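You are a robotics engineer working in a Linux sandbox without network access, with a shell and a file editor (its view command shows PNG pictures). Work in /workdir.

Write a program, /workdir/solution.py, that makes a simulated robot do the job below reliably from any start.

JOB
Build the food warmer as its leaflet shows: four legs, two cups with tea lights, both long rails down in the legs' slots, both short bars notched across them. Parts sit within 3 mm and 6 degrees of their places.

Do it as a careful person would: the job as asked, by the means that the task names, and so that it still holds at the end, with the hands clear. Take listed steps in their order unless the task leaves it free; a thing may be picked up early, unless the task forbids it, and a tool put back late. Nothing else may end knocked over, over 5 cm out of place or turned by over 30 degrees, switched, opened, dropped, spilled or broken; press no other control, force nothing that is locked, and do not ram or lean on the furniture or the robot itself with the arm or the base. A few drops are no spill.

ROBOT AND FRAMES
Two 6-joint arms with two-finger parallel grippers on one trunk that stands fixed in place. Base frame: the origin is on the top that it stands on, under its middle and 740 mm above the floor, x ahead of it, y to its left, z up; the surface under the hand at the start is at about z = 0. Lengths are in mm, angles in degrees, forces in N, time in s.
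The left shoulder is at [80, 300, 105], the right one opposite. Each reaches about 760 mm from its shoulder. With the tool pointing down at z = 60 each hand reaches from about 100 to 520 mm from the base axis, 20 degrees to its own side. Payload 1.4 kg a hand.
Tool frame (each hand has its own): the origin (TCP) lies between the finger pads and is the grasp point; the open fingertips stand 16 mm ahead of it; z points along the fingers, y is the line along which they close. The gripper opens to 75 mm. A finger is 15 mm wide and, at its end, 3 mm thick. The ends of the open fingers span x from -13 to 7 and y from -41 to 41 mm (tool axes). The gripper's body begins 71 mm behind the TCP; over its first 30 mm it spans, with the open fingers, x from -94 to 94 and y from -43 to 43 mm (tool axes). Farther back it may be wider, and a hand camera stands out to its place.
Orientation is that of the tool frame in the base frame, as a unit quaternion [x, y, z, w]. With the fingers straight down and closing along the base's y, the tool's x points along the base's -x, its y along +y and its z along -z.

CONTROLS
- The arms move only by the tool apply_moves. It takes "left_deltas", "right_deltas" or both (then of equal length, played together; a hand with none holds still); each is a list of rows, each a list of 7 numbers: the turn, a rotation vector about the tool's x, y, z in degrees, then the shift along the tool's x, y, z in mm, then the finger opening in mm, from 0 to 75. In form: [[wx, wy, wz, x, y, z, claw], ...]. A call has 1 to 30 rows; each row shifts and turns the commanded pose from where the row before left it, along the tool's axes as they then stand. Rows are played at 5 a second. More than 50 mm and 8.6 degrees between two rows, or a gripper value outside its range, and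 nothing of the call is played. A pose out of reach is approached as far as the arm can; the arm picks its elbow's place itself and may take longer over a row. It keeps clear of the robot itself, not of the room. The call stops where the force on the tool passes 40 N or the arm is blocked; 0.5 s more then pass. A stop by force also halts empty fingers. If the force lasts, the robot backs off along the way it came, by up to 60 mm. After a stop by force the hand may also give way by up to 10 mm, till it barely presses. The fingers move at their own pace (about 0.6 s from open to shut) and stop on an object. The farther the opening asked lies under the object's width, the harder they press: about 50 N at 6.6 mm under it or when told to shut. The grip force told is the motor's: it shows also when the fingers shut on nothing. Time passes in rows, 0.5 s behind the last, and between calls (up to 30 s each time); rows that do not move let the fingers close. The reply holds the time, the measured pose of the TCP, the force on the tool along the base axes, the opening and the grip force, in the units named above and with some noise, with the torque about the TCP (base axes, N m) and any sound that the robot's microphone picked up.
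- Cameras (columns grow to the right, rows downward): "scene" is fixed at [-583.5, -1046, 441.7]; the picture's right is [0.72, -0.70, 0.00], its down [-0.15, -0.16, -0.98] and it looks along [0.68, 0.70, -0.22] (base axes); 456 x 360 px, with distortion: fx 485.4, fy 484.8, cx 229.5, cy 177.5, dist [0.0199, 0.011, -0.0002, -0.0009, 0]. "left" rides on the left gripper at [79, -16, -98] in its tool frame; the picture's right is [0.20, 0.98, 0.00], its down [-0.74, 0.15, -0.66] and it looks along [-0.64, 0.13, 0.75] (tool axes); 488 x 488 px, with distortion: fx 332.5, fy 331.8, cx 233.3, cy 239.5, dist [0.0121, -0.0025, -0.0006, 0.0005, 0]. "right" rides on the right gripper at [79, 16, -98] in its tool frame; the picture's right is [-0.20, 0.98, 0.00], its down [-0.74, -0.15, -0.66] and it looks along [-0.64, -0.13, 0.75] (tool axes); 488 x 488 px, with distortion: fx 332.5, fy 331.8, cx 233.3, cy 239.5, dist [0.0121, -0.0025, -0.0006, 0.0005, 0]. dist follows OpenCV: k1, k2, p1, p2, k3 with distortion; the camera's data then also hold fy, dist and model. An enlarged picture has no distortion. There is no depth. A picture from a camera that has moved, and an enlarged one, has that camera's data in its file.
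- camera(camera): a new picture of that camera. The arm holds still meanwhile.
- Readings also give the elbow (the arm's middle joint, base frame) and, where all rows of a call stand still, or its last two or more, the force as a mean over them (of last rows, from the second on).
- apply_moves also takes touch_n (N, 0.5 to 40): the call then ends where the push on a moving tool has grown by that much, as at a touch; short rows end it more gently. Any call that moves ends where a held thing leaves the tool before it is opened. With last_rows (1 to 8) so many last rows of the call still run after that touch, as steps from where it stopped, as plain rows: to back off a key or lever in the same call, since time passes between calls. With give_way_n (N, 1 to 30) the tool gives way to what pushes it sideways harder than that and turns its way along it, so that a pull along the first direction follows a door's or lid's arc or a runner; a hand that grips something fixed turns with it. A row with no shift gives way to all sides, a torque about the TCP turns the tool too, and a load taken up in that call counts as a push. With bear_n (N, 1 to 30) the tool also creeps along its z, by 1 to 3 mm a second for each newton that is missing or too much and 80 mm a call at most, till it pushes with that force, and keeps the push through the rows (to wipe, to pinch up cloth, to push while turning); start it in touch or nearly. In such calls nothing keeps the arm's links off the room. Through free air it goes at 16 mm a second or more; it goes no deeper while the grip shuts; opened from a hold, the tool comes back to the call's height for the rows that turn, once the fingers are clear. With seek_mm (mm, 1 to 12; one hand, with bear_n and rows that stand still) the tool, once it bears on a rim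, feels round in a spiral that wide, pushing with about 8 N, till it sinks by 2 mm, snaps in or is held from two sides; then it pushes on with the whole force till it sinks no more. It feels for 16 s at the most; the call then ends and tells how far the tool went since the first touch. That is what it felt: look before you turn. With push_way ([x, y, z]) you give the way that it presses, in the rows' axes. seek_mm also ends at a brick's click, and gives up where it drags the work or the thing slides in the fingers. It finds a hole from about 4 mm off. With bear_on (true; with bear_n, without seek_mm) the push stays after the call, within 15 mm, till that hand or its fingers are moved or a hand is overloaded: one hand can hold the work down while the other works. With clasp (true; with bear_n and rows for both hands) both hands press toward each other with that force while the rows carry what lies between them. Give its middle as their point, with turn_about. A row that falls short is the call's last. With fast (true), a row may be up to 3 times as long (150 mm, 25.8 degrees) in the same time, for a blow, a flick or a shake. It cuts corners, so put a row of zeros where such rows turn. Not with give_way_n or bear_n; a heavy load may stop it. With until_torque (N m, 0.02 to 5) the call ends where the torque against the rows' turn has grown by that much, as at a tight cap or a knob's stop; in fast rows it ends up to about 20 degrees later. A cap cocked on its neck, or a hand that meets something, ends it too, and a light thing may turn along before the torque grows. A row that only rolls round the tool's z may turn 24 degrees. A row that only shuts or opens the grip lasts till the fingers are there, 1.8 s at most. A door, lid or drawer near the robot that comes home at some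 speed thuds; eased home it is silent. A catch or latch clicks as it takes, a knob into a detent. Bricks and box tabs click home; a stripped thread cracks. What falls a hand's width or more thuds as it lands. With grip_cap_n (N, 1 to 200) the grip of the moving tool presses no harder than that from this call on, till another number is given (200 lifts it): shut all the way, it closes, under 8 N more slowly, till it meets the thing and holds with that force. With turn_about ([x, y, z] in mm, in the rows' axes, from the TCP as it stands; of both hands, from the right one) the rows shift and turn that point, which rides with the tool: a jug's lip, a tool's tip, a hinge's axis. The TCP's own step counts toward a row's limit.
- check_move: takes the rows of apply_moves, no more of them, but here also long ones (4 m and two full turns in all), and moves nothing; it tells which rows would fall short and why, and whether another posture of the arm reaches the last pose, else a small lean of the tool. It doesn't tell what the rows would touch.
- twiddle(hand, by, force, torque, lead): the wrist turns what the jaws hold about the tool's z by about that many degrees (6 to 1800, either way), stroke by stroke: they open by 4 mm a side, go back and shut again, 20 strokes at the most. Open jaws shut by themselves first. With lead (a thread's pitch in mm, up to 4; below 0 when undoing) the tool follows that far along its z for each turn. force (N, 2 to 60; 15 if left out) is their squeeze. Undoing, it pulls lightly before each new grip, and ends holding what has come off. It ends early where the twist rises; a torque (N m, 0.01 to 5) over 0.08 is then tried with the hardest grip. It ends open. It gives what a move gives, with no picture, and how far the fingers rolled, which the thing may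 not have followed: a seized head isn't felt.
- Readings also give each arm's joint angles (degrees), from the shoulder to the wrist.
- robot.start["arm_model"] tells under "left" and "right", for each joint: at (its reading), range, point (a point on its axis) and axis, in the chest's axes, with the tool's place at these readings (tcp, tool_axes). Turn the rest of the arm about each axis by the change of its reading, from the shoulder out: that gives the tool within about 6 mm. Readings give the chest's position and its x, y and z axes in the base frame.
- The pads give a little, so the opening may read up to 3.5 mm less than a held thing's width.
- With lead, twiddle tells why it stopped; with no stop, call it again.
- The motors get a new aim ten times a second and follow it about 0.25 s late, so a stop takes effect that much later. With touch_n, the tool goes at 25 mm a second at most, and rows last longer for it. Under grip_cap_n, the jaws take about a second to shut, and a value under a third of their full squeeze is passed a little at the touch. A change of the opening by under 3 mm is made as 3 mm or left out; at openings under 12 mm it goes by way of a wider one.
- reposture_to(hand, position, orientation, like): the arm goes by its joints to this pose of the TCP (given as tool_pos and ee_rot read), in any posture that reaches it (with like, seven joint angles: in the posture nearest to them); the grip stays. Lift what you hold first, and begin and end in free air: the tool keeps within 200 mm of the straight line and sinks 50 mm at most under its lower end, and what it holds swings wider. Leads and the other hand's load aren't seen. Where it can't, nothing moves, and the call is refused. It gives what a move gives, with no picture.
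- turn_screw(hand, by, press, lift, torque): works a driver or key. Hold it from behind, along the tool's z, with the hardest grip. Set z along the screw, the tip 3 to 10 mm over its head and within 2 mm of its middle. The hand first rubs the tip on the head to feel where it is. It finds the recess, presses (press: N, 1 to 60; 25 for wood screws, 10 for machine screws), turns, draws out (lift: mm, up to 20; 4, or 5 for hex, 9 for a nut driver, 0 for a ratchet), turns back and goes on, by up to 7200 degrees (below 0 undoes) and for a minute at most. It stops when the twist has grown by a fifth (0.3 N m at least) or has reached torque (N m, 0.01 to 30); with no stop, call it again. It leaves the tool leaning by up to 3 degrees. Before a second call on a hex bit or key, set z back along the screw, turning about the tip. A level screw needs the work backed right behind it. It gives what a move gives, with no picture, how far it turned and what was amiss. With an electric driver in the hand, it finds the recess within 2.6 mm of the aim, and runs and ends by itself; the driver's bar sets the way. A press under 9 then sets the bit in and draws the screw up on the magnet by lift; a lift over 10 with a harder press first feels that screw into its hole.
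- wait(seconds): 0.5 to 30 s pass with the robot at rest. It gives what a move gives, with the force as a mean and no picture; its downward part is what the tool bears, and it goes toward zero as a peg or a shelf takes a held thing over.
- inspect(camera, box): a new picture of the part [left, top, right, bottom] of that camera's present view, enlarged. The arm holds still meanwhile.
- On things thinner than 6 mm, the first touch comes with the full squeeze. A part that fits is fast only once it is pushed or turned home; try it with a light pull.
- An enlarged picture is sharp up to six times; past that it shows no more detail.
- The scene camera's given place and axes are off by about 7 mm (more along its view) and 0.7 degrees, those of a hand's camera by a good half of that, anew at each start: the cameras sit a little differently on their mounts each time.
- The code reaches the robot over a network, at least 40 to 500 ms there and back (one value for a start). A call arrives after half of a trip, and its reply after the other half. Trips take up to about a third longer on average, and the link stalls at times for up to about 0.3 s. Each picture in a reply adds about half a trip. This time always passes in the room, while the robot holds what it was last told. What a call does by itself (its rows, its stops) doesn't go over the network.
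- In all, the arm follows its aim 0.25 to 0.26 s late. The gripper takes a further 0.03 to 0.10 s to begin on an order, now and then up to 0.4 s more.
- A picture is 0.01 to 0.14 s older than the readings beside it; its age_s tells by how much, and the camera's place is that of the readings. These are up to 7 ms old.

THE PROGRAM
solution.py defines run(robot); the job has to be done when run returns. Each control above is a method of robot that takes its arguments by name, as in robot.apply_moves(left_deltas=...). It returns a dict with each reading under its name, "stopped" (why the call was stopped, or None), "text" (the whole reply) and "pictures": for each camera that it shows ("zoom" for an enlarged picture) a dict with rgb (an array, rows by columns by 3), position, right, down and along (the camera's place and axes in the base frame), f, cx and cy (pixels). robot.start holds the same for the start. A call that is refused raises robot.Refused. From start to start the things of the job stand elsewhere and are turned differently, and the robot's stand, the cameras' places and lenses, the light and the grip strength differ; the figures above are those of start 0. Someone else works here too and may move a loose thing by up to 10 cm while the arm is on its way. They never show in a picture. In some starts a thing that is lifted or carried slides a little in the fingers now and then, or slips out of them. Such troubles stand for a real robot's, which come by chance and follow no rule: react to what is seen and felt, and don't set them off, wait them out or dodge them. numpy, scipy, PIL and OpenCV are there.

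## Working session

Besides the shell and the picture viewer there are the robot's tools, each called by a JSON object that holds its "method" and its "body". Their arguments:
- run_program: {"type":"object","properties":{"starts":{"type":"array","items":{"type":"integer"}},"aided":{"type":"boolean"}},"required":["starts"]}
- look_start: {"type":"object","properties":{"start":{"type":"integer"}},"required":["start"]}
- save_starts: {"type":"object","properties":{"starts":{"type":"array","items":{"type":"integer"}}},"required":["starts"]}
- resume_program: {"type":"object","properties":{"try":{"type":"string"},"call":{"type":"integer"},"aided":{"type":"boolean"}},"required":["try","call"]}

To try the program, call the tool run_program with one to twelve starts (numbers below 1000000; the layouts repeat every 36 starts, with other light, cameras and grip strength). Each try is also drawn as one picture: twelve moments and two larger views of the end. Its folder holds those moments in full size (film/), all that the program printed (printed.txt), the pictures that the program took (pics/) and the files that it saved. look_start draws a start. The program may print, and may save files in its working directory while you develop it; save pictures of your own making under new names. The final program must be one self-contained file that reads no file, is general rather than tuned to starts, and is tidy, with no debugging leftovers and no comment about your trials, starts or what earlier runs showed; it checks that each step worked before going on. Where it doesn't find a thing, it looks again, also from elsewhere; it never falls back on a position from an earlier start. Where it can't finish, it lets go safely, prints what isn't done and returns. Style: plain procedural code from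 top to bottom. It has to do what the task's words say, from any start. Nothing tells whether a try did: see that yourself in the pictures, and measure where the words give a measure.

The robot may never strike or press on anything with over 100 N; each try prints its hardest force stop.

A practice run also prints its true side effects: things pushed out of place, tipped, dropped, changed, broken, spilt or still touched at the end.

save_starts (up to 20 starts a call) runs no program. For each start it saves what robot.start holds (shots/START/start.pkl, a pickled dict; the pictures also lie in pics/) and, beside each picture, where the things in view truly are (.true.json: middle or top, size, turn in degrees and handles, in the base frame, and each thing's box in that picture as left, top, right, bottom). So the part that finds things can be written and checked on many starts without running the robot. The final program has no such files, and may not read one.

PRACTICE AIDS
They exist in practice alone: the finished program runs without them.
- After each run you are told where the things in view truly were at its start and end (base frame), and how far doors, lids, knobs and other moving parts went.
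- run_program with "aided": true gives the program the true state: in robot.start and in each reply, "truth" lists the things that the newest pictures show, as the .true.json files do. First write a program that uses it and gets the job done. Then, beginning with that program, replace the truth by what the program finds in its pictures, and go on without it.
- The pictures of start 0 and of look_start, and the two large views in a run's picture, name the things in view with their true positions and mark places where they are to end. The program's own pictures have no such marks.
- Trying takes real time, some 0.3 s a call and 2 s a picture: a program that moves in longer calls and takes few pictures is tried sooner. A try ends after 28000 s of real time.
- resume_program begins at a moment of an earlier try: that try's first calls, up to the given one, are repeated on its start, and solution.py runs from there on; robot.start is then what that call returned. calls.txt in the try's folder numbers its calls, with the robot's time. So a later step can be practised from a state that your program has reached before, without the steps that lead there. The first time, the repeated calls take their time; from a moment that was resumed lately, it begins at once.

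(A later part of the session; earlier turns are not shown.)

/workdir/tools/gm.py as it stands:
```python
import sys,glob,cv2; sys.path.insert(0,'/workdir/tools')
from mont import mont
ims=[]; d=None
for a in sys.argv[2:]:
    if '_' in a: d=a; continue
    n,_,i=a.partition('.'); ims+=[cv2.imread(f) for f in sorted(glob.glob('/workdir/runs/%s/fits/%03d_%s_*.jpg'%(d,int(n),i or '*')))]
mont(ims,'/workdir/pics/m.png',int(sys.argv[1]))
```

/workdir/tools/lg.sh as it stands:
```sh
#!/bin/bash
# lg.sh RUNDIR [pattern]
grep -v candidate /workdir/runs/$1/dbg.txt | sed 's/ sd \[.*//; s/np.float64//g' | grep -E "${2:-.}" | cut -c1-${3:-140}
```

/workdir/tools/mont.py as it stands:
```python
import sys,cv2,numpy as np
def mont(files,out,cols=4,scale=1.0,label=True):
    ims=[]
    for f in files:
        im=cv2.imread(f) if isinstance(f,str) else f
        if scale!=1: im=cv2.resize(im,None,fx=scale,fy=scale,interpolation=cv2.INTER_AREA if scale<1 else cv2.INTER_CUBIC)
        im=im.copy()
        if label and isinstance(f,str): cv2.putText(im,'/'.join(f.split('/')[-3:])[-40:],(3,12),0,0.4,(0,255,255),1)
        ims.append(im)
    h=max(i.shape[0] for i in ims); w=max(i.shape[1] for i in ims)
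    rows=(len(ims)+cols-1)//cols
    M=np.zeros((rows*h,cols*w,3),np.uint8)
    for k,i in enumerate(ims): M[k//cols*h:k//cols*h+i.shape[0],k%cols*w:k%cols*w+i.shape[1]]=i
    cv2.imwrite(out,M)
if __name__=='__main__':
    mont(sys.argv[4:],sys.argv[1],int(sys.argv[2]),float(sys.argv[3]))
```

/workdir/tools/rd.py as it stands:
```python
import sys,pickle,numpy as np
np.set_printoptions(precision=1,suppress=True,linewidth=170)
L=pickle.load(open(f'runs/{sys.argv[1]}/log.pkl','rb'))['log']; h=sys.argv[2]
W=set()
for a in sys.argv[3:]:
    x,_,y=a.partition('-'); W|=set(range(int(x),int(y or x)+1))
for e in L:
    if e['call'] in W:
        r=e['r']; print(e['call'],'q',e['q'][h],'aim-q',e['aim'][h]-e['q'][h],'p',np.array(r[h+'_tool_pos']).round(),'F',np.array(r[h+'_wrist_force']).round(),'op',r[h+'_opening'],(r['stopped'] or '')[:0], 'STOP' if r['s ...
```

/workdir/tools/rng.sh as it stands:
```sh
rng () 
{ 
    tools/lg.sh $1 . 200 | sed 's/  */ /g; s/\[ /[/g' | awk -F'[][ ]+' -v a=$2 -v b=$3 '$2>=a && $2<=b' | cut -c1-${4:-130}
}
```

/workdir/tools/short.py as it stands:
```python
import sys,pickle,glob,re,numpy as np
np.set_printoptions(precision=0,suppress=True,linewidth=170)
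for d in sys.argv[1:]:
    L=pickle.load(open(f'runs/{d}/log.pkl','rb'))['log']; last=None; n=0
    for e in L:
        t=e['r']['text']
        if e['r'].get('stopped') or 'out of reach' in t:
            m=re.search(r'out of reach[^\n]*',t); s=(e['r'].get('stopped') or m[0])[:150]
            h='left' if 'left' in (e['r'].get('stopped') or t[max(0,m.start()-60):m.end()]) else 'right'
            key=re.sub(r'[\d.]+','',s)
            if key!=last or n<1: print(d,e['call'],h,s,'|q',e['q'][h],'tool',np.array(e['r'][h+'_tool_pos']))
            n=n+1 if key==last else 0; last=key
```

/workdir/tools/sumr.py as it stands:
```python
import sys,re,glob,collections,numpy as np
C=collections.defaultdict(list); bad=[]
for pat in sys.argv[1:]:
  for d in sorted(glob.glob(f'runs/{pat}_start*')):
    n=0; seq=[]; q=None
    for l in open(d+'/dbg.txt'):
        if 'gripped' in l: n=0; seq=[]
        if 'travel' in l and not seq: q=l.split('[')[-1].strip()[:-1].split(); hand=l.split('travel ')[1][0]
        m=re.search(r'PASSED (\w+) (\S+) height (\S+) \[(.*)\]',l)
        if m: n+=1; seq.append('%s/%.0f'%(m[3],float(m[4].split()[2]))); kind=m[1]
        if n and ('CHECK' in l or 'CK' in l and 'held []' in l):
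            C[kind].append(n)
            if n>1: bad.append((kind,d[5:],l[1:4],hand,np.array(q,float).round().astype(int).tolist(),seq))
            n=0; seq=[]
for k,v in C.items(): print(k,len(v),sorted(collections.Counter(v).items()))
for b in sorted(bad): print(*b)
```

{"method": "run_program", "body": {"starts": [28,32,33,35,8,17,22,4,6,14], "aided": true}}

```text
start 28: the program ran to its end; ended at 1448 s after 696 calls; force stops 0; side effects: none; picture: runs/028_start28/film.png
truly, at the start (base frame, mm): cast iron warmer base middle [368.0, 42.0, 18.0], turned -91.0 degrees; slotted brass leg middle [448.0, 293.0, 52.0], turned -93.0 degrees; slotted brass leg middle [512.0, 289.0, 52.0], turned -3.0 degrees; slotted brass leg middle [445.0, 229.0, 52.0], turned -3.0 degrees; slotted brass leg middle [508.0, 225.0, 52.0], turned -93.0 degrees; long steel rail middle [357.0, -256.0, 20.0], turned -86.0 degrees; short copper bar middle [277.0, -261.0, 20.0], turned -86.0 degrees; long steel rail middle [416.0, -275.0, 20.0], turned -104.0 degrees; short copper bar middle [131.0, -272.0, 12.0], turned 92.0 degrees; red candle cup middle [521.0, 89.0, 10.0], turned 62.0 degrees; tea light middle [207.0, -91.0, 12.0], turned -7.0 degrees; leg rack middle [478.0, 259.0, 14.0], turned -93.0 degrees; bar rack middle [337.0, -257.0, 9.0], turned -86.0 degrees; warmer leaflet middle [583.0, -315.0, 133.0], turned -90.0 degrees; white nozzle middle [311.0, -486.0, 28.0], turned -90.0 degrees; nozzle cradle middle [321.0, -485.0, 14.0], turned -90.0 degrees
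truly, at the end (base frame, mm): cast iron warmer base middle [368.0, 42.0, 18.0], turned -91.0 degrees; slotted brass leg middle [310.0, -47.0, 57.0], turned -91.0 degrees; slotted brass leg middle [314.0, 133.0, 57.0], turned -91.0 degrees; slotted brass leg middle [425.0, 131.0, 57.0], turned -91.0 degrees; slotted brass leg middle [422.0, -49.0, 57.0], turned -91.0 degrees; long steel rail middle [424.0, 40.0, 94.0], turned -91.0 degrees; short copper bar middle [369.0, 83.0, 94.0], turned 179.0 degrees; red candle cup middle [367.0, 1.0, 23.0], turned -59.0 degrees; tea light middle [367.0, 1.0, 30.0], turned 176.0 degrees; long steel rail middle [311.0, 42.0, 94.0], turned -91.0 degrees; short copper bar middle [131.0, -272.0, 12.0], turned 92.0 degrees; red candle cup middle [369.0, 82.0, 23.0], turned 61.0 degrees; tea light middle [370.0, 81.0, 30.0], turned 66.0 degrees; square post middle [435.0, -545.0, 104.0], turned -90.0 degrees; square post middle [435.0, -645.0, 104.0], turned -90.0 degrees; round plunger rod middle [435.0, -595.0, 72.0], turned -90.0 degrees
a light is no longer where it was
the left arm did not get through: it fell short
the left arm did not get through: it fell short
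the left arm did not get through: it fell short
the left arm did not get through: it fell short
the left arm did not get through: it fell short
the left arm did not get through: it fell short
the left arm did not get through: it fell short
the left arm did not get through: it fell short
the left arm did not get through: it fell short
the left arm did not get through: it fell short
the left arm did not get through: it fell short
the left arm did not get through: it fell short
the left arm did not get through: it fell short
the left arm did not get through: it fell short
Not in place: bar

start 32: the program ran to its end; ended at 1119 s after 531 calls; force stops 0; side effects: none; picture: runs/028_start32/film.png
truly, at the start (base frame, mm): cast iron warmer base middle [319.0, 422.0, 18.0], turned -106.0 degrees; slotted brass leg middle [295.0, 676.0, 52.0], turned -66.0 degrees; slotted brass leg middle [353.0, 702.0, 52.0], turned 24.0 degrees; slotted brass leg middle [321.0, 618.0, 52.0], turned 24.0 degrees; slotted brass leg middle [379.0, 644.0, 52.0], turned -66.0 degrees; long steel rail middle [383.0, 143.0, 20.0], turned -108.0 degrees; short copper bar middle [307.0, 167.0, 20.0], turned -108.0 degrees; red candle cup middle [125.0, 409.0, 10.0], turned 82.0 degrees; tea light middle [34.0, 502.0, 12.0], turned 31.0 degrees; long steel rail middle [141.0, 181.0, 12.0], turned 84.0 degrees; short copper bar middle [345.0, 155.0, 20.0], turned -108.0 degrees; red candle cup middle [501.0, 375.0, 10.0], turned 28.0 degrees; tea light middle [134.0, 694.0, 12.0], turned 73.0 degrees; square post middle [435.0, -245.0, 104.0], turned -90.0 degrees; plunger handle middle [342.0, -205.0, 16.0], turned -90.0 degrees; nozzle clip middle [237.0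, -220.0, 14.0], turned -90.0 degrees
truly, at the end (base frame, mm): cast iron warmer base middle [319.0, 422.0, 18.0], turned -106.0 degrees; slotted brass leg middle [347.0, 320.0, 57.0], turned -106.0 degrees; slotted brass leg middle [240.0, 352.0, 57.0], turned 74.0 degrees; slotted brass leg middle [397.0, 493.0, 57.0], turned 74.0 degrees; slotted brass leg middle [290.0, 525.0, 57.0], turned -106.0 degrees; long steel rail middle [372.0, 406.0, 94.0], turned 74.0 degrees; short copper bar middle [307.0, 382.0, 94.0], turned 164.0 degrees; red candle cup middle [307.0, 383.0, 23.0], turned 127.0 degrees; tea light middle [306.0, 383.0, 30.0], turned -75.0 degrees; long steel rail middle [265.0, 438.0, 94.0], turned 74.0 degrees; short copper bar middle [331.0, 463.0, 94.0], turned 163.0 degrees; red candle cup middle [330.0, 461.0, 23.0], turned 27.0 degrees; tea light middle [330.0, 461.0, 30.0], turned 11.0 degrees; stuffer base middle [362.0, -420.0, 37.0], turned -90.0 degrees; steel barrel middle [432.0, -610.0, 50.0], turned -90.0 degrees; lock pin middle [232.0, -400.0, 8.0], turned -90.0 degrees
the left arm did not get through: it fell short
The food warmer is built.

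start 33: the program ran to its end; ended at 1102 s after 571 calls; force stops 0; side effects: none; picture: runs/028_start33/film.png
truly, at the start (base frame, mm): cast iron warmer base middle [350.0, 80.0, 18.0], turned -5.0 degrees; slotted brass leg middle [349.0, 295.0, 52.0], turned -108.0 degrees; slotted brass leg middle [410.0, 276.0, 52.0], turned -18.0 degrees; slotted brass leg middle [330.0, 234.0, 52.0], turned -18.0 degrees; slotted brass leg middle [391.0, 215.0, 52.0], turned -108.0 degrees; long steel rail middle [364.0, -181.0, 20.0], turned -103.0 degrees; short copper bar middle [462.0, -129.0, 12.0], turned -89.0 degrees; red candle cup middle [484.0, 215.0, 10.0], turned 92.0 degrees; tea light middle [208.0, 263.0, 12.0], turned 73.0 degrees; long steel rail middle [403.0, -190.0, 20.0], turned -103.0 degrees; short copper bar middle [177.0, -100.0, 12.0], turned -70.0 degrees; red candle cup middle [573.0, 71.0, 10.0], turned -42.0 degrees; tea light middle [185.0, 357.0, 12.0], turned 76.0 degrees; leg rack middle [370.0, 255.0, 14.0], turned -108.0 degrees; bar rack middle [345.0, -176.0, 9.0], turned -103.0 degrees; warmer leaflet middle [583.0, -315.0, 133.0], turned -90.0 degrees
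truly, at the end (base frame, mm): cast iron warmer base middle [350.0, 80.0, 18.0], turned -5.0 degrees; slotted brass leg middle [255.0, 32.0, 57.0], turned 175.0 degrees; slotted brass leg middle [435.0, 16.0, 57.0], turned -5.0 degrees; slotted brass leg middle [266.0, 144.0, 57.0], turned 175.0 degrees; slotted brass leg middle [445.0, 128.0, 57.0], turned 175.0 degrees; long steel rail middle [355.0, 135.0, 94.0], turned -5.0 degrees; short copper bar middle [308.0, 83.0, 94.0], turned -96.0 degrees; red candle cup middle [390.0, 77.0, 23.0], turned 9.0 degrees; tea light middle [390.0, 77.0, 30.0], turned 8.0 degrees; long steel rail middle [344.0, 24.0, 94.0], turned 175.0 degrees; short copper bar middle [392.0, 76.0, 94.0], turned -96.0 degrees; red candle cup middle [310.0, 84.0, 23.0], turned -62.0 degrees; tea light middle [309.0, 84.0, 30.0], turned -49.0 degrees; square post middle [435.0, -545.0, 104.0], turned -90.0 degrees; square post middle [435.0, -645.0, 104.0], turned -90.0 degrees; round plunger rod middle [435.0, -595.0, 72.0], turned -90.0 degrees
truly, parts that move: third window handle turns from 0 (shut) to 90 (open) degrees: 0 at the start, 0 to 0 on the way, 0 at the end
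The food warmer is built.

start 35: the program ran to its end; ended at 1106 s after 539 calls; force stops 0; side effects: none; picture: runs/028_start35/film.png
truly, at the start (base frame, mm): cast iron warmer base middle [323.0, 3.0, 18.0], turned 166.0 degrees; slotted brass leg middle [370.0, 248.0, 52.0], turned -67.0 degrees; slotted brass leg middle [429.0, 274.0, 52.0], turned 23.0 degrees; slotted brass leg middle [396.0, 190.0, 52.0], turned 23.0 degrees; slotted brass leg middle [454.0, 215.0, 52.0], turned -67.0 degrees; long steel rail middle [353.0, -247.0, 20.0], turned -95.0 degrees; short copper bar middle [127.0, -183.0, 12.0], turned 88.0 degrees; tea light middle [274.0, 160.0, 12.0], turned 36.0 degrees; long steel rail middle [448.0, -257.0, 12.0], turned -100.0 degrees; short copper bar middle [244.0, -156.0, 12.0], turned -16.0 degrees; red candle cup middle [438.0, 369.0, 10.0], turned -145.0 degrees; tea light middle [174.0, 194.0, 12.0], turned -17.0 degrees; leg rack middle [412.0, 232.0, 14.0], turned -67.0 degrees; bar rack middle [333.0, -245.0, 9.0], turned -95.0 degrees; warmer leaflet middle [583.0, -315.0, 133.0], turned -90.0 degrees; white nozzle middle [311.0, -486.0, 28.0], turned -90.0 degrees
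truly, at the end (base frame, mm): cast iron warmer base middle [323.0, 3.0, 18.0], turned 166.0 degrees; slotted brass leg middle [249.0, 78.0, 57.0], turned 166.0 degrees; slotted brass leg middle [397.0, -73.0, 57.0], turned -14.0 degrees; slotted brass leg middle [222.0, -30.0, 57.0], turned -14.0 degrees; slotted brass leg middle [424.0, 35.0, 57.0], turned 166.0 degrees; long steel rail middle [336.0, 57.0, 94.0], turned 166.0 degrees; short copper bar middle [282.0, 13.0, 94.0], turned 76.0 degrees; red candle cup middle [284.0, 13.0, 23.0], turned -158.0 degrees; tea light middle [362.0, -6.0, 30.0], turned 22.0 degrees; long steel rail middle [309.0, -51.0, 94.0], turned 166.0 degrees; short copper bar middle [363.0, -7.0, 94.0], turned 76.0 degrees; tea light middle [283.0, 12.0, 30.0], turned -76.0 degrees; square post middle [435.0, -545.0, 104.0], turned -90.0 degrees; square post middle [435.0, -645.0, 104.0], turned -90.0 degrees; round plunger rod middle [435.0, -595.0, 72.0], turned -90.0 degrees; white nozzle middle [311.0, -486.0, 28.0], turned -90.0 degrees
truly, parts that move: third window handle turns from 0 (shut) to 90 (open) degrees: 0 at the start, 0 to 0 on the way, 0 at the end; brown pizza box lid flap turns from 90 (shut) to 0 (open) degrees: 0 at the start, 0 to 0 on the way, 0 at the end
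a cup is no longer where it was
The food warmer is built.

start 8: the program ran to its end; ended at 1188 s after 565 calls; force stops 0; side effects: none; picture: runs/028_start8/film.png
truly, at the start (base frame, mm): cast iron warmer base middle [355.0, 7.0, 18.0], turned -91.0 degrees; slotted brass leg middle [309.0, 269.0, 52.0], turned -93.0 degrees; slotted brass leg middle [373.0, 266.0, 52.0], turned -3.0 degrees; slotted brass leg middle [305.0, 205.0, 52.0], turned -3.0 degrees; slotted brass leg middle [369.0, 202.0, 52.0], turned -93.0 degrees; long steel rail middle [235.0, -206.0, 12.0], turned -91.0 degrees; short copper bar middle [209.0, 81.0, 12.0], turned 77.0 degrees; red candle cup middle [477.0, 298.0, 10.0], turned -22.0 degrees; tea light middle [178.0, 336.0, 12.0], turned -88.0 degrees; long steel rail middle [420.0, -242.0, 20.0], turned -86.0 degrees; short copper bar middle [127.0, -74.0, 12.0], turned 75.0 degrees; red candle cup middle [370.0, 396.0, 10.0], turned -32.0 degrees; tea light middle [190.0, -75.0, 12.0], turned -3.0 degrees; bar rack middle [360.0, -246.0, 9.0], turned -86.0 degrees; leg rack middle [339.0, 236.0, 14.0], turned -93.0 degrees; warmer leaflet middle [583.0, -315.0, 133.0], turned -90.0 degrees
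truly, at the end (base frame, mm): cast iron warmer base middle [355.0, 7.0, 18.0], turned -91.0 degrees; slotted brass leg middle [298.0, -82.0, 57.0], turned -91.0 degrees; slotted brass leg middle [412.0, 97.0, 57.0], turned -90.0 degrees; slotted brass leg middle [300.0, 98.0, 57.0], turned -90.0 degrees; slotted brass leg middle [411.0, -83.0, 57.0], turned -90.0 degrees; long steel rail middle [411.0, 7.0, 94.0], turned -90.0 degrees; short copper bar middle [355.0, -34.0, 94.0], turned 0.0 degrees; red candle cup middle [356.0, 47.0, 23.0], turned -109.0 degrees; tea light middle [356.0, 48.0, 30.0], turned 92.0 degrees; long steel rail middle [299.0, 8.0, 94.0], turned -91.0 degrees; short copper bar middle [355.0, 50.0, 94.0], turned 179.0 degrees; red candle cup middle [354.0, -32.0, 23.0], turned -94.0 degrees; tea light middle [355.0, -32.0, 30.0], turned -19.0 degrees; square post middle [435.0, -545.0, 104.0], turned -90.0 degrees; square post middle [435.0, -645.0, 104.0], turned -90.0 degrees; round plunger rod middle [435.0, -595.0, 72.0], turned -90.0 degrees
truly, parts that move: third window handle turns from 0 (shut) to 90 (open) degrees: 0 at the start, 0 to 0 on the way, 0 at the end; brown pizza box lid flap turns from 90 (shut) to 0 (open) degrees: 0 at the start, 0 to 0 on the way, 0 at the end
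a cup is no longer where it was
The food warmer is built.

start 17: the program ran to its end; ended at 1269 s after 691 calls; force stops 0; side effects: none; picture: runs/028_start17/film.png
truly, at the start (base frame, mm): cast iron warmer base middle [458.0, 44.0, 18.0], turned -3.0 degrees; slotted brass leg middle [371.0, 306.0, 52.0], turned -99.0 degrees; slotted brass leg middle [434.0, 296.0, 52.0], turned -9.0 degrees; slotted brass leg middle [361.0, 242.0, 52.0], turned -9.0 degrees; slotted brass leg middle [424.0, 232.0, 52.0], turned -99.0 degrees; long steel rail middle [350.0, -233.0, 20.0], turned -118.0 degrees; short copper bar middle [280.0, -195.0, 20.0], turned -118.0 degrees; tea light middle [563.0, 214.0, 12.0], turned -77.0 degrees; long steel rail middle [385.0, -252.0, 20.0], turned -118.0 degrees; short copper bar middle [299.0, 105.0, 12.0], turned -99.0 degrees; red candle cup middle [180.0, -117.0, 10.0], turned 66.0 degrees; tea light middle [191.0, 44.0, 12.0], turned 6.0 degrees; leg rack middle [397.0, 269.0, 14.0], turned -99.0 degrees; bar rack middle [333.0, -223.0, 9.0], turned -118.0 degrees; warmer leaflet middle [583.0, -315.0, 133.0], turned -90.0 degrees; white nozzle middle [311.0, -486.0, 28.0], turned -90.0 degrees
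truly, at the end (base frame, mm): cast iron warmer base middle [458.0, 44.0, 18.0], turned -3.0 degrees; slotted brass leg middle [365.0, -8.0, 57.0], turned 177.0 degrees; slotted brass leg middle [550.0, 95.0, 57.0], turned -3.0 degrees; slotted brass leg middle [545.0, -16.0, 57.0], turned -2.0 degrees; slotted brass leg middle [370.0, 104.0, 57.0], turned 177.0 degrees; long steel rail middle [460.0, 100.0, 94.0], turned 177.0 degrees; short copper bar middle [415.0, 45.0, 94.0], turned -93.0 degrees; red candle cup middle [418.0, 46.0, 23.0], turned 150.0 degrees; tea light middle [418.0, 45.0, 30.0], turned -139.0 degrees; long steel rail middle [454.0, -12.0, 94.0], turned 178.0 degrees; short copper bar middle [499.0, 43.0, 94.0], turned -93.0 degrees; red candle cup middle [498.0, 43.0, 23.0], turned 134.0 degrees; tea light middle [498.0, 43.0, 30.0], turned 62.0 degrees; square post middle [435.0, -545.0, 104.0], turned -90.0 degrees; square post middle [435.0, -645.0, 104.0], turned -90.0 degrees; white nozzle middle [311.0, -486.0, 28.0], turned -90.0 degrees
truly, parts that move: third window handle turns from 0 (shut) to 90 (open) degrees: 0 at the start, 0 to 0 on the way, 0 at the end
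the right arm did not get through: stopped in row 11 (right hand): the arm was blocked; the commanded pose is now the measured one
The food warmer is built.

start 22: the program ran to its end; ended at 1022 s after 537 calls; force stops 0; side effects: none; picture: runs/028_start22/film.png
truly, at the start (base frame, mm): cast iron warmer base middle [349.0, 382.0, 18.0], turned 172.0 degrees; slotted brass leg middle [246.0, 644.0, 52.0], turned -76.0 degrees; slotted brass leg middle [308.0, 659.0, 52.0], turned 14.0 degrees; slotted brass leg middle [262.0, 582.0, 52.0], turned 14.0 degrees; slotted brass leg middle [324.0, 597.0, 52.0], turned -76.0 degrees; long steel rail middle [341.0, 147.0, 20.0], turned -110.0 degrees; short copper bar middle [75.0, 122.0, 12.0], turned 138.0 degrees; red candle cup middle [172.0, 313.0, 10.0], turned 23.0 degrees; tea light middle [83.0, 561.0, 12.0], turned -152.0 degrees; long steel rail middle [379.0, 133.0, 20.0], turned -110.0 degrees; short copper bar middle [304.0, 160.0, 20.0], turned -110.0 degrees; red candle cup middle [97.0, 705.0, 10.0], turned -101.0 degrees; tea light middle [110.0, 444.0, 12.0], turned 7.0 degrees; square post middle [385.0, -295.0, 103.0], turned -90.0 degrees; round plunger rod middle [385.0, -245.0, 72.0], turned -90.0 degrees; square post middle [385.0, -195.0, 104.0], turned -90.0 degrees
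truly, at the end (base frame, mm): cast iron warmer base middle [349.0, 382.0, 18.0], turned 172.0 degrees; slotted brass leg middle [431.0, 314.0, 57.0], turned -8.0 degrees; slotted brass leg middle [268.0, 451.0, 57.0], turned -8.0 degrees; slotted brass leg middle [252.0, 340.0, 57.0], turned -7.0 degrees; slotted brass leg middle [446.0, 425.0, 57.0], turned -8.0 degrees; long steel rail middle [357.0, 438.0, 94.0], turned -8.0 degrees; short copper bar middle [390.0, 377.0, 94.0], turned -98.0 degrees; red candle cup middle [309.0, 388.0, 23.0], turned -42.0 degrees; tea light middle [388.0, 377.0, 30.0], turned 123.0 degrees; long steel rail middle [341.0, 327.0, 94.0], turned -8.0 degrees; short copper bar middle [308.0, 389.0, 94.0], turned 82.0 degrees; red candle cup middle [388.0, 377.0, 23.0], turned -172.0 degrees; tea light middle [309.0, 389.0, 30.0], turned -106.0 degrees; square post middle [385.0, -295.0, 104.0], turned -90.0 degrees; stuffer base middle [312.0, -470.0, 37.0], turned -90.0 degrees; stuffer leaflet middle [546.0, -510.0, 133.0], turned -90.0 degrees
The food warmer is built.

start 4: the program ran to its end; ended at 954 s after 552 calls; force stops 0; side effects: none; picture: runs/028_start4/film.png
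truly, at the start (base frame, mm): cast iron warmer base middle [250.0, 327.0, 18.0], turned -85.0 degrees; slotted brass leg middle [320.0, 608.0, 52.0], turned -89.0 degrees; slotted brass leg middle [384.0, 609.0, 52.0], turned 1.0 degrees; slotted brass leg middle [321.0, 544.0, 52.0], turned 1.0 degrees; slotted brass leg middle [385.0, 545.0, 52.0], turned -89.0 degrees; long steel rail middle [169.0, 9.0, 12.0], turned -130.0 degrees; short copper bar middle [228.0, 159.0, 12.0], turned 0.0 degrees; red candle cup middle [461.0, 492.0, 10.0], turned -175.0 degrees; tea light middle [29.0, 497.0, 12.0], turned 132.0 degrees; long steel rail middle [407.0, 73.0, 20.0], turned -89.0 degrees; short copper bar middle [527.0, 291.0, 12.0], turned 143.0 degrees; red candle cup middle [540.0, 562.0, 10.0], turned -34.0 degrees; tea light middle [216.0, 528.0, 12.0], turned -47.0 degrees; plunger handle middle [342.0, -305.0, 16.0], turned -90.0 degrees; nozzle clip middle [237.0, -320.0, 14.0], turned -90.0 degrees; square post middle [434.0, -345.0, 104.0], turned -90.0 degrees
truly, at the end (base frame, mm): cast iron warmer base middle [250.0, 327.0, 18.0], turned -85.0 degrees; slotted brass leg middle [314.0, 243.0, 57.0], turned -84.0 degrees; slotted brass leg middle [202.0, 232.0, 57.0], turned -84.0 degrees; slotted brass leg middle [186.0, 412.0, 57.0], turned 95.0 degrees; slotted brass leg middle [298.0, 422.0, 57.0], turned -85.0 degrees; long steel rail middle [194.0, 323.0, 94.0], turned 95.0 degrees; short copper bar middle [254.0, 286.0, 94.0], turned 5.0 degrees; red candle cup middle [247.0, 366.0, 23.0], turned -170.0 degrees; tea light middle [252.0, 288.0, 30.0], turned -28.0 degrees; long steel rail middle [306.0, 332.0, 94.0], turned 95.0 degrees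; short copper bar middle [246.0, 369.0, 94.0], turned -176.0 degrees; red candle cup middle [253.0, 288.0, 23.0], turned -56.0 degrees; tea light middle [247.0, 366.0, 30.0], turned -130.0 degrees; square post middle [434.0, -345.0, 104.0], turned -90.0 degrees; stuffer base middle [362.0, -520.0, 37.0], turned -90.0 degrees; round plunger rod middle [435.0, -295.0, 72.0], turned -90.0 degrees
The food warmer is built.

start 6: the program ran to its end; ended at 1249 s after 623 calls; force stops 0; side effects: none; picture: runs/028_start6/film.png
truly, at the start (base frame, mm): cast iron warmer base middle [334.0, 37.0, 18.0], turned -89.0 degrees; slotted brass leg middle [355.0, 289.0, 52.0], turned -62.0 degrees; slotted brass leg middle [413.0, 319.0, 52.0], turned 28.0 degrees; slotted brass leg middle [386.0, 232.0, 52.0], turned 28.0 degrees; slotted brass leg middle [442.0, 263.0, 52.0], turned -62.0 degrees; long steel rail middle [382.0, -205.0, 20.0], turned -103.0 degrees; short copper bar middle [304.0, -187.0, 20.0], turned -103.0 degrees; red candle cup middle [193.0, 316.0, 10.0], turned -114.0 degrees; tea light middle [200.0, -12.0, 12.0], turned 153.0 degrees; long steel rail middle [452.0, -230.0, 3.0], turned 79.0 degrees; short copper bar middle [185.0, -161.0, 12.0], turned 96.0 degrees; tea light middle [524.0, 92.0, 12.0], turned -172.0 degrees; leg rack middle [399.0, 276.0, 14.0], turned -62.0 degrees; bar rack middle [362.0, -200.0, 9.0], turned -103.0 degrees; warmer leaflet middle [584.0, -315.0, 133.0], turned -90.0 degrees; white nozzle middle [311.0, -486.0, 28.0], turned -90.0 degrees
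truly, at the end (base frame, mm): cast iron warmer base middle [334.0, 37.0, 18.0], turned -89.0 degrees; slotted brass leg middle [280.0, -54.0, 57.0], turned -90.0 degrees; slotted brass leg middle [391.0, -52.0, 57.0], turned -89.0 degrees; slotted brass leg middle [390.0, 128.0, 57.0], turned -90.0 degrees; slotted brass leg middle [278.0, 126.0, 57.0], turned -89.0 degrees; long steel rail middle [391.0, 37.0, 94.0], turned -90.0 degrees; short copper bar middle [334.0, 79.0, 94.0], turned -180.0 degrees; red candle cup middle [333.0, 77.0, 23.0], turned 144.0 degrees; tea light middle [334.0, 76.0, 30.0], turned 124.0 degrees; long steel rail middle [279.0, 37.0, 94.0], turned 91.0 degrees; short copper bar middle [335.0, -6.0, 94.0], turned -180.0 degrees; red candle cup middle [335.0, -2.0, 23.0], turned 117.0 degrees; tea light middle [335.0, -3.0, 30.0], turned -171.0 degrees; square post middle [435.0, -545.0, 104.0], turned -90.0 degrees; square post middle [435.0, -645.0, 104.0], turned -90.0 degrees; round plunger rod middle [435.0, -595.0, 72.0], turned -90.0 degrees
a rail does not sit in its place
The food warmer is built.

start 14: the program ran to its end; ended at 1616 s after 669 calls; force stops 0; side effects: none; picture: runs/028_start14/film.png
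truly, at the start (base frame, mm): cast iron warmer base middle [308.0, 11.0, 18.0], turned -90.0 degrees; slotted brass leg middle [373.0, 245.0, 52.0], turned -97.0 degrees; slotted brass leg middle [436.0, 237.0, 52.0], turned -7.0 degrees; slotted brass leg middle [365.0, 181.0, 52.0], turned -7.0 degrees; slotted brass leg middle [429.0, 174.0, 52.0], turned -97.0 degrees; long steel rail middle [365.0, -266.0, 20.0], turned -94.0 degrees; short copper bar middle [162.0, -195.0, 12.0], turned 106.0 degrees; red candle cup middle [168.0, 193.0, 10.0], turned -108.0 degrees; tea light middle [248.0, 223.0, 12.0], turned 179.0 degrees; long steel rail middle [449.0, -245.0, 7.0], turned -104.0 degrees; short copper bar middle [325.0, -263.0, 20.0], turned -94.0 degrees; tea light middle [150.0, 67.0, 12.0], turned 46.0 degrees; bar rack middle [345.0, -265.0, 9.0], turned -94.0 degrees; leg rack middle [401.0, 209.0, 14.0], turned -97.0 degrees; warmer leaflet middle [583.0, -315.0, 133.0], turned -90.0 degrees; white nozzle middle [311.0, -486.0, 28.0], turned -90.0 degrees
truly, at the end (base frame, mm): cast iron warmer base middle [308.0, 11.0, 18.0], turned -90.0 degrees; slotted brass leg middle [252.0, -79.0, 57.0], turned -90.0 degrees; slotted brass leg middle [363.0, 102.0, 57.0], turned -89.0 degrees; slotted brass leg middle [364.0, -78.0, 57.0], turned -90.0 degrees; slotted brass leg middle [251.0, 101.0, 57.0], turned -89.0 degrees; long steel rail middle [363.0, 12.0, 94.0], turned 90.0 degrees; short copper bar middle [308.0, -31.0, 94.0], turned -179.0 degrees; red candle cup middle [307.0, -28.0, 23.0], turned -167.0 degrees; tea light middle [308.0, -28.0, 30.0], turned 119.0 degrees; long steel rail middle [252.0, 10.0, 94.0], turned -90.0 degrees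; short copper bar middle [307.0, 53.0, 94.0], turned -179.0 degrees; red candle cup middle [307.0, 51.0, 23.0], turned 159.0 degrees; tea light middle [307.0, 50.0, 30.0], turned 31.0 degrees; square post middle [435.0, -545.0, 104.0], turned -90.0 degrees; square post middle [435.0, -645.0, 104.0], turned -90.0 degrees; round plunger rod middle [435.0, -595.0, 72.0], turned -90.0 degrees
truly, parts that move: third window handle turns from 0 (shut) to 90 (open) degrees: 0 at the start, 0 to 0 on the way, 0 at the end
something is in the way to a rail
something is in the way to a rail
The food warmer is built.
```

```bash
cd /workdir; ls runs/028_start28 | head -30; python tools/sumr.py 028; python tools/short.py 028_start28 028_start32 028_start17; tools/lg.sh 028_start28 "TROUBLE|jobs|detours|clearing|DRAG|travel" 170 | tail -32
```

```text
calls.txt
ck
dbg.txt
film
film.png
fits
log.pkl
looked_0200.pkl
pics
printed.txt
solution.py
surveyed.pkl
cup 20 [(1, 20)]
light 20 [(1, 20)]
leg 40 [(1, 40)]
rail 21 [(1, 20), (2, 1)]
bar 19 [(1, 19)]
rail 028_start17 559 r [38, 43, -54, 84, -17, 41] ['4.85/3', '2.31/2']
028_start28 557 left out of reach, approached as far as the arm can: row 5 (row 5: the arm would meet the robot's body; short by 6.0 mm and 0.0 degrees) |q [-82.  23.   7.  17.  -4.   3.] tool [ 123. -191.   73.]
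028_start28 568 left out of reach, approached as far as the arm can: row 5 (row 5: the arm would meet the robot's body; short by 9.0 mm and 0.0 degrees) |q [-81.  21.   9.  16.  -4.   3.] tool [ 125. -185.   73.]
028_start32 117 left out of reach, approached as far as the arm can: row 10 (row 10: the arm would meet the robot's body; short by 10.0 mm and 0.0 degrees) |q [ 78. -44.  49.  71. -18.  65.] tool [100. 421.  90.]
028_start17 632 right stopped in row 11 (right hand): the arm was blocked; the commanded pose is now the measured one |q [ 51. -42.  43.  35.  10. -44.] tool [232. -93. 188.]
[632 1630s] TROUBLE the left arm did not get through: it fell short
[632 1630s] travel left gap 30 4 1 0 [  60.  -12.  -18.   76.  -36. -108.]
[635 1635s] jobs bar []
[635 1635s] detours bar [('left', (52.1))]
[635 1635s] travel left gap 30 0 1 2 [-80.88  15.23  13.43  18.22  -4.2    3.04]
[642 1647s] TROUBLE the left arm did not get through: it fell short
[642 1647s] travel left gap 30 2 1 0 [  60.  -12.  -18.   76.  -36. -108.]
[646 1652s] jobs bar []
[646 1653s] detours bar [('left', (54.4))]
[646 1653s] travel left gap 30 0 1 3 [-80.4   10.68  25.11   4.12  -5.05   2.6 ]
[653 1666s] TROUBLE the left arm did not get through: it fell short
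[653 1666s] travel left gap 30 4 1 0 [  60.  -12.  -18.   76.  -36. -108.]
[656 1671s] jobs bar []
[656 1671s] detours bar [('left', (56.6))]
[656 1672s] travel left gap 30 0 1 2 [-80.81  15.28  13.35  18.32  -4.21   3.06]
[663 1683s] TROUBLE the left arm did not get through: it fell short
[663 1683s] travel left gap 30 0 1 0 [  60.  -12.  -18.   76.  -36. -108.]
[666 1688s] jobs bar []
[666 1688s] detours bar [('left', (61.1))]
[666 1688s] travel left gap 30 0 1 3 [-80.4   11.66  24.39   3.33  -5.29   2.71]
[673 1701s] TROUBLE the left arm did not get through: it fell short
[673 1701s] travel left gap 30 2 1 0 [  60.  -12.  -18.   76.  -36. -108.]
[676 1705s] jobs bar []
[676 1706s] detours bar [('left', (61.8))]
[676 1706s] travel left gap 30 0 1 2 [-80.91  15.24  13.45  18.2   -4.18   3.02]
[683 1718s] TROUBLE the left arm did not get through: it fell short
[683 1718s] travel left gap 30 2 1 0 [  60.  -12.  -18.   76.  -36. -108.]
[687 1725s] jobs bar []
[687 1725s] detours bar [('left', (64.4))]
[687 1726s] travel left gap 30 0 1 3 [-80.41  10.69  25.14   4.05  -5.14   2.68]
[693 1737s] TROUBLE the left arm did not get through: it fell short
[693 1737s] travel left gap 30 2 1 0 [  60.  -12.  -18.   76.  -36. -108.]
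```

```bash
cd /workdir; tools/lg.sh 028_start14 "TROUBLE|jobs rail|detours|clearing|DRAG|BLOCKED|sight.*rail|gripped rail" 170; tools/lg.sh 028_start6 "TROUBLE|detours|CHECK rail|PASSED rail|SLID" 170; source tools/rng.sh; rng 028_start17 626 634 170
```

```text
[396 1079s] jobs rail [('right', 8, (4.8)), ('right', 9, (4.5))]
[401 1100s] sight 0.65 rail(362,-268) e[-3. -2.  1.] y-0 t1
[404 1110s] sight 0.67 rail(364,-268) e[-1. -2.  1.] y-0 t1
[407 1114s] gripped rail 5.30
[430 1213s] jobs rail []
[430 1215s] detours rail [('right', (20.9))]
[435 1232s] sight 0.76 rail(447,-248) e[-2. -3. -1.] y-0 t112
[438 1239s] sight 0.71 rail(447,-245) e[-2.  0.  1.] y0 t112
[441 1244s] TROUBLE something is in the way to a rail
[451 1321s] jobs rail []
[451 1321s] detours rail [('right', (23.3))]
[456 1350s] sight 0.63 rail(447,-245) e[-2.  0. -3.] y0 t112
[459 1363s] sight 0.51 rail(448,-241) e[-1.  4. -4.] y0 t111
[465 1375s] TROUBLE something is in the way to a rail
[475 1439s] jobs rail []
[475 1439s] clearing rail 76
[478 1456s] sight 0.67 rail(448,-246) e[-1. -1. -2.] y0 t113
[481 1470s] sight 0.68 rail(448,-246) e[-1. -1. -2.] y0 t113
[490 1480s] gripped rail 23.20
[524 1561s] jobs rail []
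[524 1562s] detours rail [('left', (15.2))]
[527 1582s] sight 0.71 rail(178,175) e[-1.  2. -1.] y-0 t91
[530 1591s] sight 0.70 rail(178,176) e[-1.  3. -1.] y-0 t92
[536 1598s] gripped rail 23.40
[545 1632s] sight 0.71 rail(361,-31) e[-1. -1. -0.] y0 t67
[548 1641s] sight 0.61 rail(363,-30) e[ 1.  1. -1.] y-0 t67
[556 1655s] gripped rail 5.40
[433 1180s] PASSED rail 14 height -1.07 [ 0.4  -0.46 -1.17 -0.25 -0.06 -0.09]
[440 1202s] CHECK rail 0.80 [ 0.89  0.8  -0.14  0.87  0.01 -0.3 ] free 0.81 [  0.86   0.89  -0.23   0.02  -1.35 179.7 ]
[440 1202s] detours rail [('right', (17.7))]
[493 1361s] PASSED rail 14 height 1.45 [-2.08 -0.91  1.18 -0.6  -0.17 -0.11]
[500 1384s] CHECK rail 0.35 [-1.96  0.4  -0.03 -0.11  0.03 -0.02] free 0.83 [-1.95  0.82  4.58  1.76  0.1   0.  ]
[504 1396s] CHECK rail 0.66 [-0.15  3.19  0.43 -0.38 -0.06 -0.05] free 0.80 [-1.91  0.96  4.39  0.97 -0.31 -0.21]
[504 1396s] TROUBLE a rail does not sit in its place
[535 1527s] PASSED rail 14 height -0.56 [ 0.86 -0.24 -0.71 -0.21  0.1   0.04]
[542 1540s] CHECK rail 0.79 [-0.13  0.83  0.    1.24  0.09  0.08] free 0.80 [-0.1   0.87 -0.02  1.29  0.17  0.15]
[628 1674s] fit 390 bar share 0.74 off [1.23 0.03 -0.39 -0.34 -2.07 0.09]
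[628 1677s] fit 391 warmer share 0.12 off [0.71 -0.65 -0.75 0.08 -0.31 -0.04]
[628 1681s] fit 392 warmer share 0.13 off [2.73 -0.68 -0.93 -0.61 0.21 -0.24]
[630 1691s] fit 393 bar share 0.75 off [-0.61 -0.11 -1.54 -0.45 2.49 0.02]
[630 1694s] fit 394 warmer share 0.47 off [6.25 2.47 2.82 -0.16 0.16 0.36]
[630 1696s] fit 395 warmer share 0.47 off [6.25 2.42 2.81 -0.18 0.17 0.35]
[630 1696s] CK 630 placed 11 held [('right', 'bar')]
[630 1697s] travel right gap 30 7 1 0 [51.37 -40.43 38.36 35.35 9.22 -43.55]
[632 1708s] TROUBLE the right arm did not get through: stopped in row 11 (right hand): the arm was blocked; the commanded pose is now the measured one
[632 1708s] CK 632 placed 11 held [('right', 'bar')]
[632 1708s] travel right gap 30 0 1 0 [-60. -12. -18. 76. 36. 108.]
```

```bash
cd /workdir; source tools/rng.sh; rng 028_start17 612 628 170; python tools/rd.py 028_start17 right 626-634; python tools/gm.py 3 028_start17 390.0 390.1 391.0 393.0 394.0 394.1
```

```text
[614 1651s] fit 386 bar share 0.72 off [-1.57 -0.11 -2.85 0.01 -0.68 0.03]
[615 1653s] fit 387 bar share 0.75 off [-1.51 0.42 1.05 0.27 -0. 0.02]
[615 1653s] sight 0.75 bar(300,111) e[1. 6. -1.] y-0 t1
[617 1657s] fit 388 bar share 0.77 off [-0.6 1.21 1.05 -0.06 0.34 0.03]
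[618 1659s] fit 389 bar share 0.74 off [-1.4 0.18 0.38 -0.37 -0.02 -0.02]
[618 1659s] sight 0.74 bar(298,109) e[-1. 4. 1.] y-0 t0
[619 1660s] settle 1 [0.88 0.05 0.27 0.24 0.31 0.02]
[621 1662s] settle 1 [0.74 0.44 0.57 -0.03 0.01 0.17]
[622 1663s] gripped bar 5.10
[623 1666s] CK 623 placed 11 held [('right', 'bar')]
[623 1666s] travel right gap 30 8 1 4 [24.58 58.15 -65. 84.58 43.1 -48.33]
[628 1674s] fit 390 bar share 0.74 off [1.23 0.03 -0.39 -0.34 -2.07 0.09]
[628 1677s] fit 391 warmer share 0.12 off [0.71 -0.65 -0.75 0.08 -0.31 -0.04]
[628 1681s] fit 392 warmer share 0.13 off [2.73 -0.68 -0.93 -0.61 0.21 -0.24]
626 q [ 24.4  60.8 -68.7  86.6  44.5 -48.4] aim-q [-0.3 -1.5  3.7 -1.9 -0.2  0.3] p [475.  -9. 109.] F [4. 2. 4.] op 5.1  
631 q [ 23.9  52.2 -68.3  87.5  44.8 -48.4] aim-q [ 0.2 -4.4  3.5 -2.4  0.3  0.2] p [468. -16. 180.] F [ 5.  1. -1.] op 5.1  
632 q [ 50.9 -41.6  43.   34.7   9.5 -43.7] aim-q [ 1.4 -0.2 -3.8 -1.5 -1.6  1.2] p [232. -93. 188.] F [ 0. -0. -3.] op 5.1  STOP
633 q [-62.3 -10.6 -19.3  78.   36.9 106.1] aim-q [ 1.7 -1.1 -0.1 -1.5  0.2  2.8] p [ 310. -490.  412.] F [ 1.  3. -6.] op 5.1  
634 q [-62.3 -10.7 -19.2  78.4  37.3 106.9] aim-q [ 1.6 -1.  -0.2 -1.9 -0.2  1.9] p [ 310. -488.  412.] F [ 1.  3. -8.] op 5.1  
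```

View /workdir/pics/m.png

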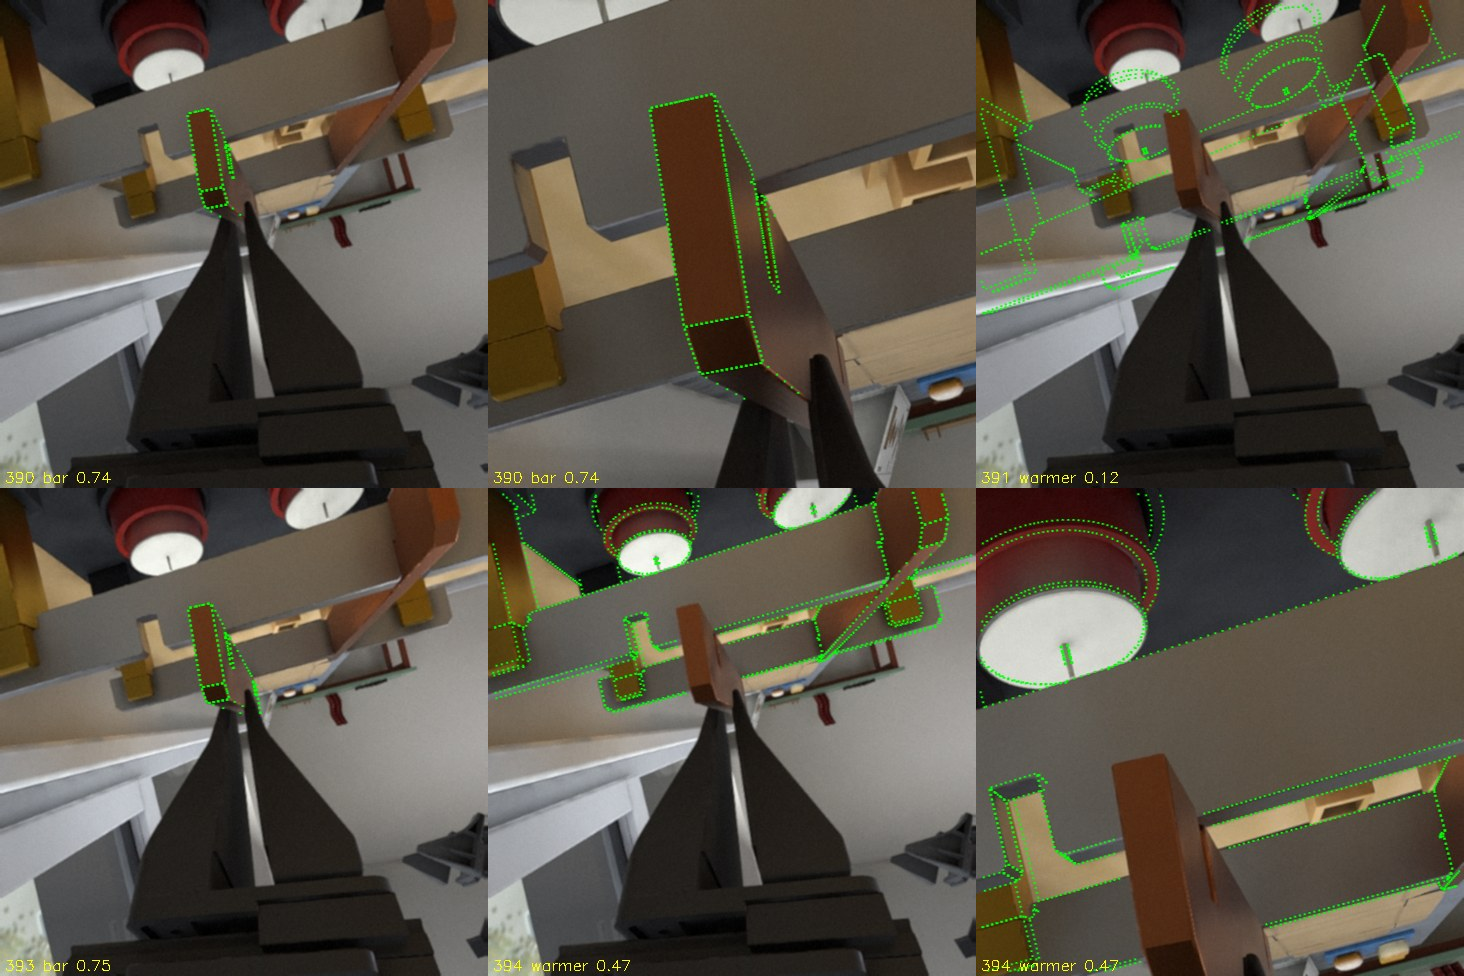

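```bash
cd /workdir; cat exp/map.py; grep -ln "check_move\|another posture" runs/*/printed.txt runs/*/dbg.txt 2>/dev/null | head; grep -n "clip(LOWEST\|LOWEST +" src/*.py; cat tools/t32.py | head -30; ls runs/028_start28/ck | tail -22
```

```text
def run(robot):
    import pickle
    begin(robot)
    for hand in SIDE:
        rise(hand)
    state["errors"][36:] = 600, 0, 0
    rnd, out = np.random.default_rng(1), []
    hand = "left"
    for n in range(900):
        what = ("trunk", "trunk", "trunk", "foot", "mast", "other")[n % 6]
        for _ in range(20000):
            centre = dict(trunk=(0, 0, 0), foot=(60, 300, 0), mast=(-40, 0, 0), other=(60, -300, 0))[what]
            z = rnd.uniform(*dict(trunk=(5, 170), foot=(5, 150), mast=(150, 450), other=(10, 300))[what])
            a = rnd.uniform(*dict(trunk=(-70, 100), foot=(-120, 120), mast=(-30, 100), other=(20, 110))[what])
            way = np.array([np.cos(np.radians(a)), np.sin(np.radians(a)), 0])
            r0 = dict(trunk=200, foot=240, mast=230, other=300)[what]
            R = turn(2, rnd.uniform(0, 360)) @ turn(1, rnd.uniform(0, 40)) @ turn(2, rnd.uniform(0, 360)) @ TOOL_DOWN
            pts = np.array(centre) + (0, 0, z) + way * (r0 - 7 * np.arange(24))[:, None]
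            P = shift(*pts.T) @ R
            Q = inverse(hand, P)
            ok = np.minimum.accumulate(joint_room(Q)) > 1
            if ok.sum() >= dict(trunk=22, foot=14, mast=18, other=12)[what]:
                break
        else:
            continue
        P, Q = P[ok], Q[ok]
        high = raised(hand, Q[0], [100])[0]
        path = np.r_[np.linspace(parked(hand), high, 6), Q]
        poses = forward(hand, path)
        claw = float(rnd.choice([20, 40, 75]))
        rows = [[*s[3:], *s[:3], claw] for s in untwist(inv(poses[:-1]) @ poses[1:]).tolist()]
        try:
            r = robot.check_move(left_deltas=rows)
            text = r["text"]
        except robot.Refused as e:
            text = "REFUSED " + str(e)
        out.append((what, path[1:], claw, text))
        if n < 6:
            print(what, text)
    pickle.dump(out, open("map.pkl", "wb"))
src/e_room.py:77:    return inverse(hand, poses).clip(LOWEST, HIGHEST)
src/h_move.py:23:        aims += between(hand, aims[-1], np.clip(joints, LOWEST + margin, HIGHEST - margin), 40)
src/j_work.py:36:    travel(hand, joints[merits.argmax()].clip(LOWEST, HIGHEST), 75)
src/j_work.py:132:            travel(hand, raised(hand, readings_for(hand, tool).clip(LOWEST, HIGHEST), [45])[0])
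src/j_work.py:228:    entry = readings_for(hand, base_pose() @ seat @ shift(0, 0, gate) @ inv(part["in_hand"])).clip(LOWEST, HIGHEST)
from pl import *
np.set_printoptions(precision=0,suppress=True,linewidth=170)
for s,k in ((20,'cup'),(22,'cup'),(17,'cup'),(19,'cup'),(24,'cup'),(34,'light'),(15,'bar')):
    setup(s); dbg.say=lambda *a:None
    for p in loose(k):
        if norm(p['pose'][:2,3]-(60,300))<230:
            for o in state['parts']:
                if o is not p and o['kind']==k: o['kind']='x'
            state['parts']=[o for o in state['parts'] if o['kind']!='x']
            job=choose_job(PLACES_OF[k]); part,h,P,g,pl=job
            q=readings_for(h,P@g); B=hand_balls(h,extent(k,g[:3,1])+20); pts=at(P@g,B[:,:3]); d=distance(pts,TRUNK[3])-B[:,3]
            print(s,k,p['pose'][:2,3],h,q,pl,'plate',np.delete(d,range(33,37)).min().round(),'cam',d[33:37].min().round()); break
0358.pkl
0368.pkl
0401.pkl
0418.pkl
0459.pkl
0471.pkl
0502.pkl
0514.pkl
0548.pkl
0558.pkl
0569.pkl
0580.pkl
0591.pkl
0602.pkl
0611.pkl
0621.pkl
0632.pkl
0642.pkl
0653.pkl
0663.pkl
0673.pkl
0683.pkl
```

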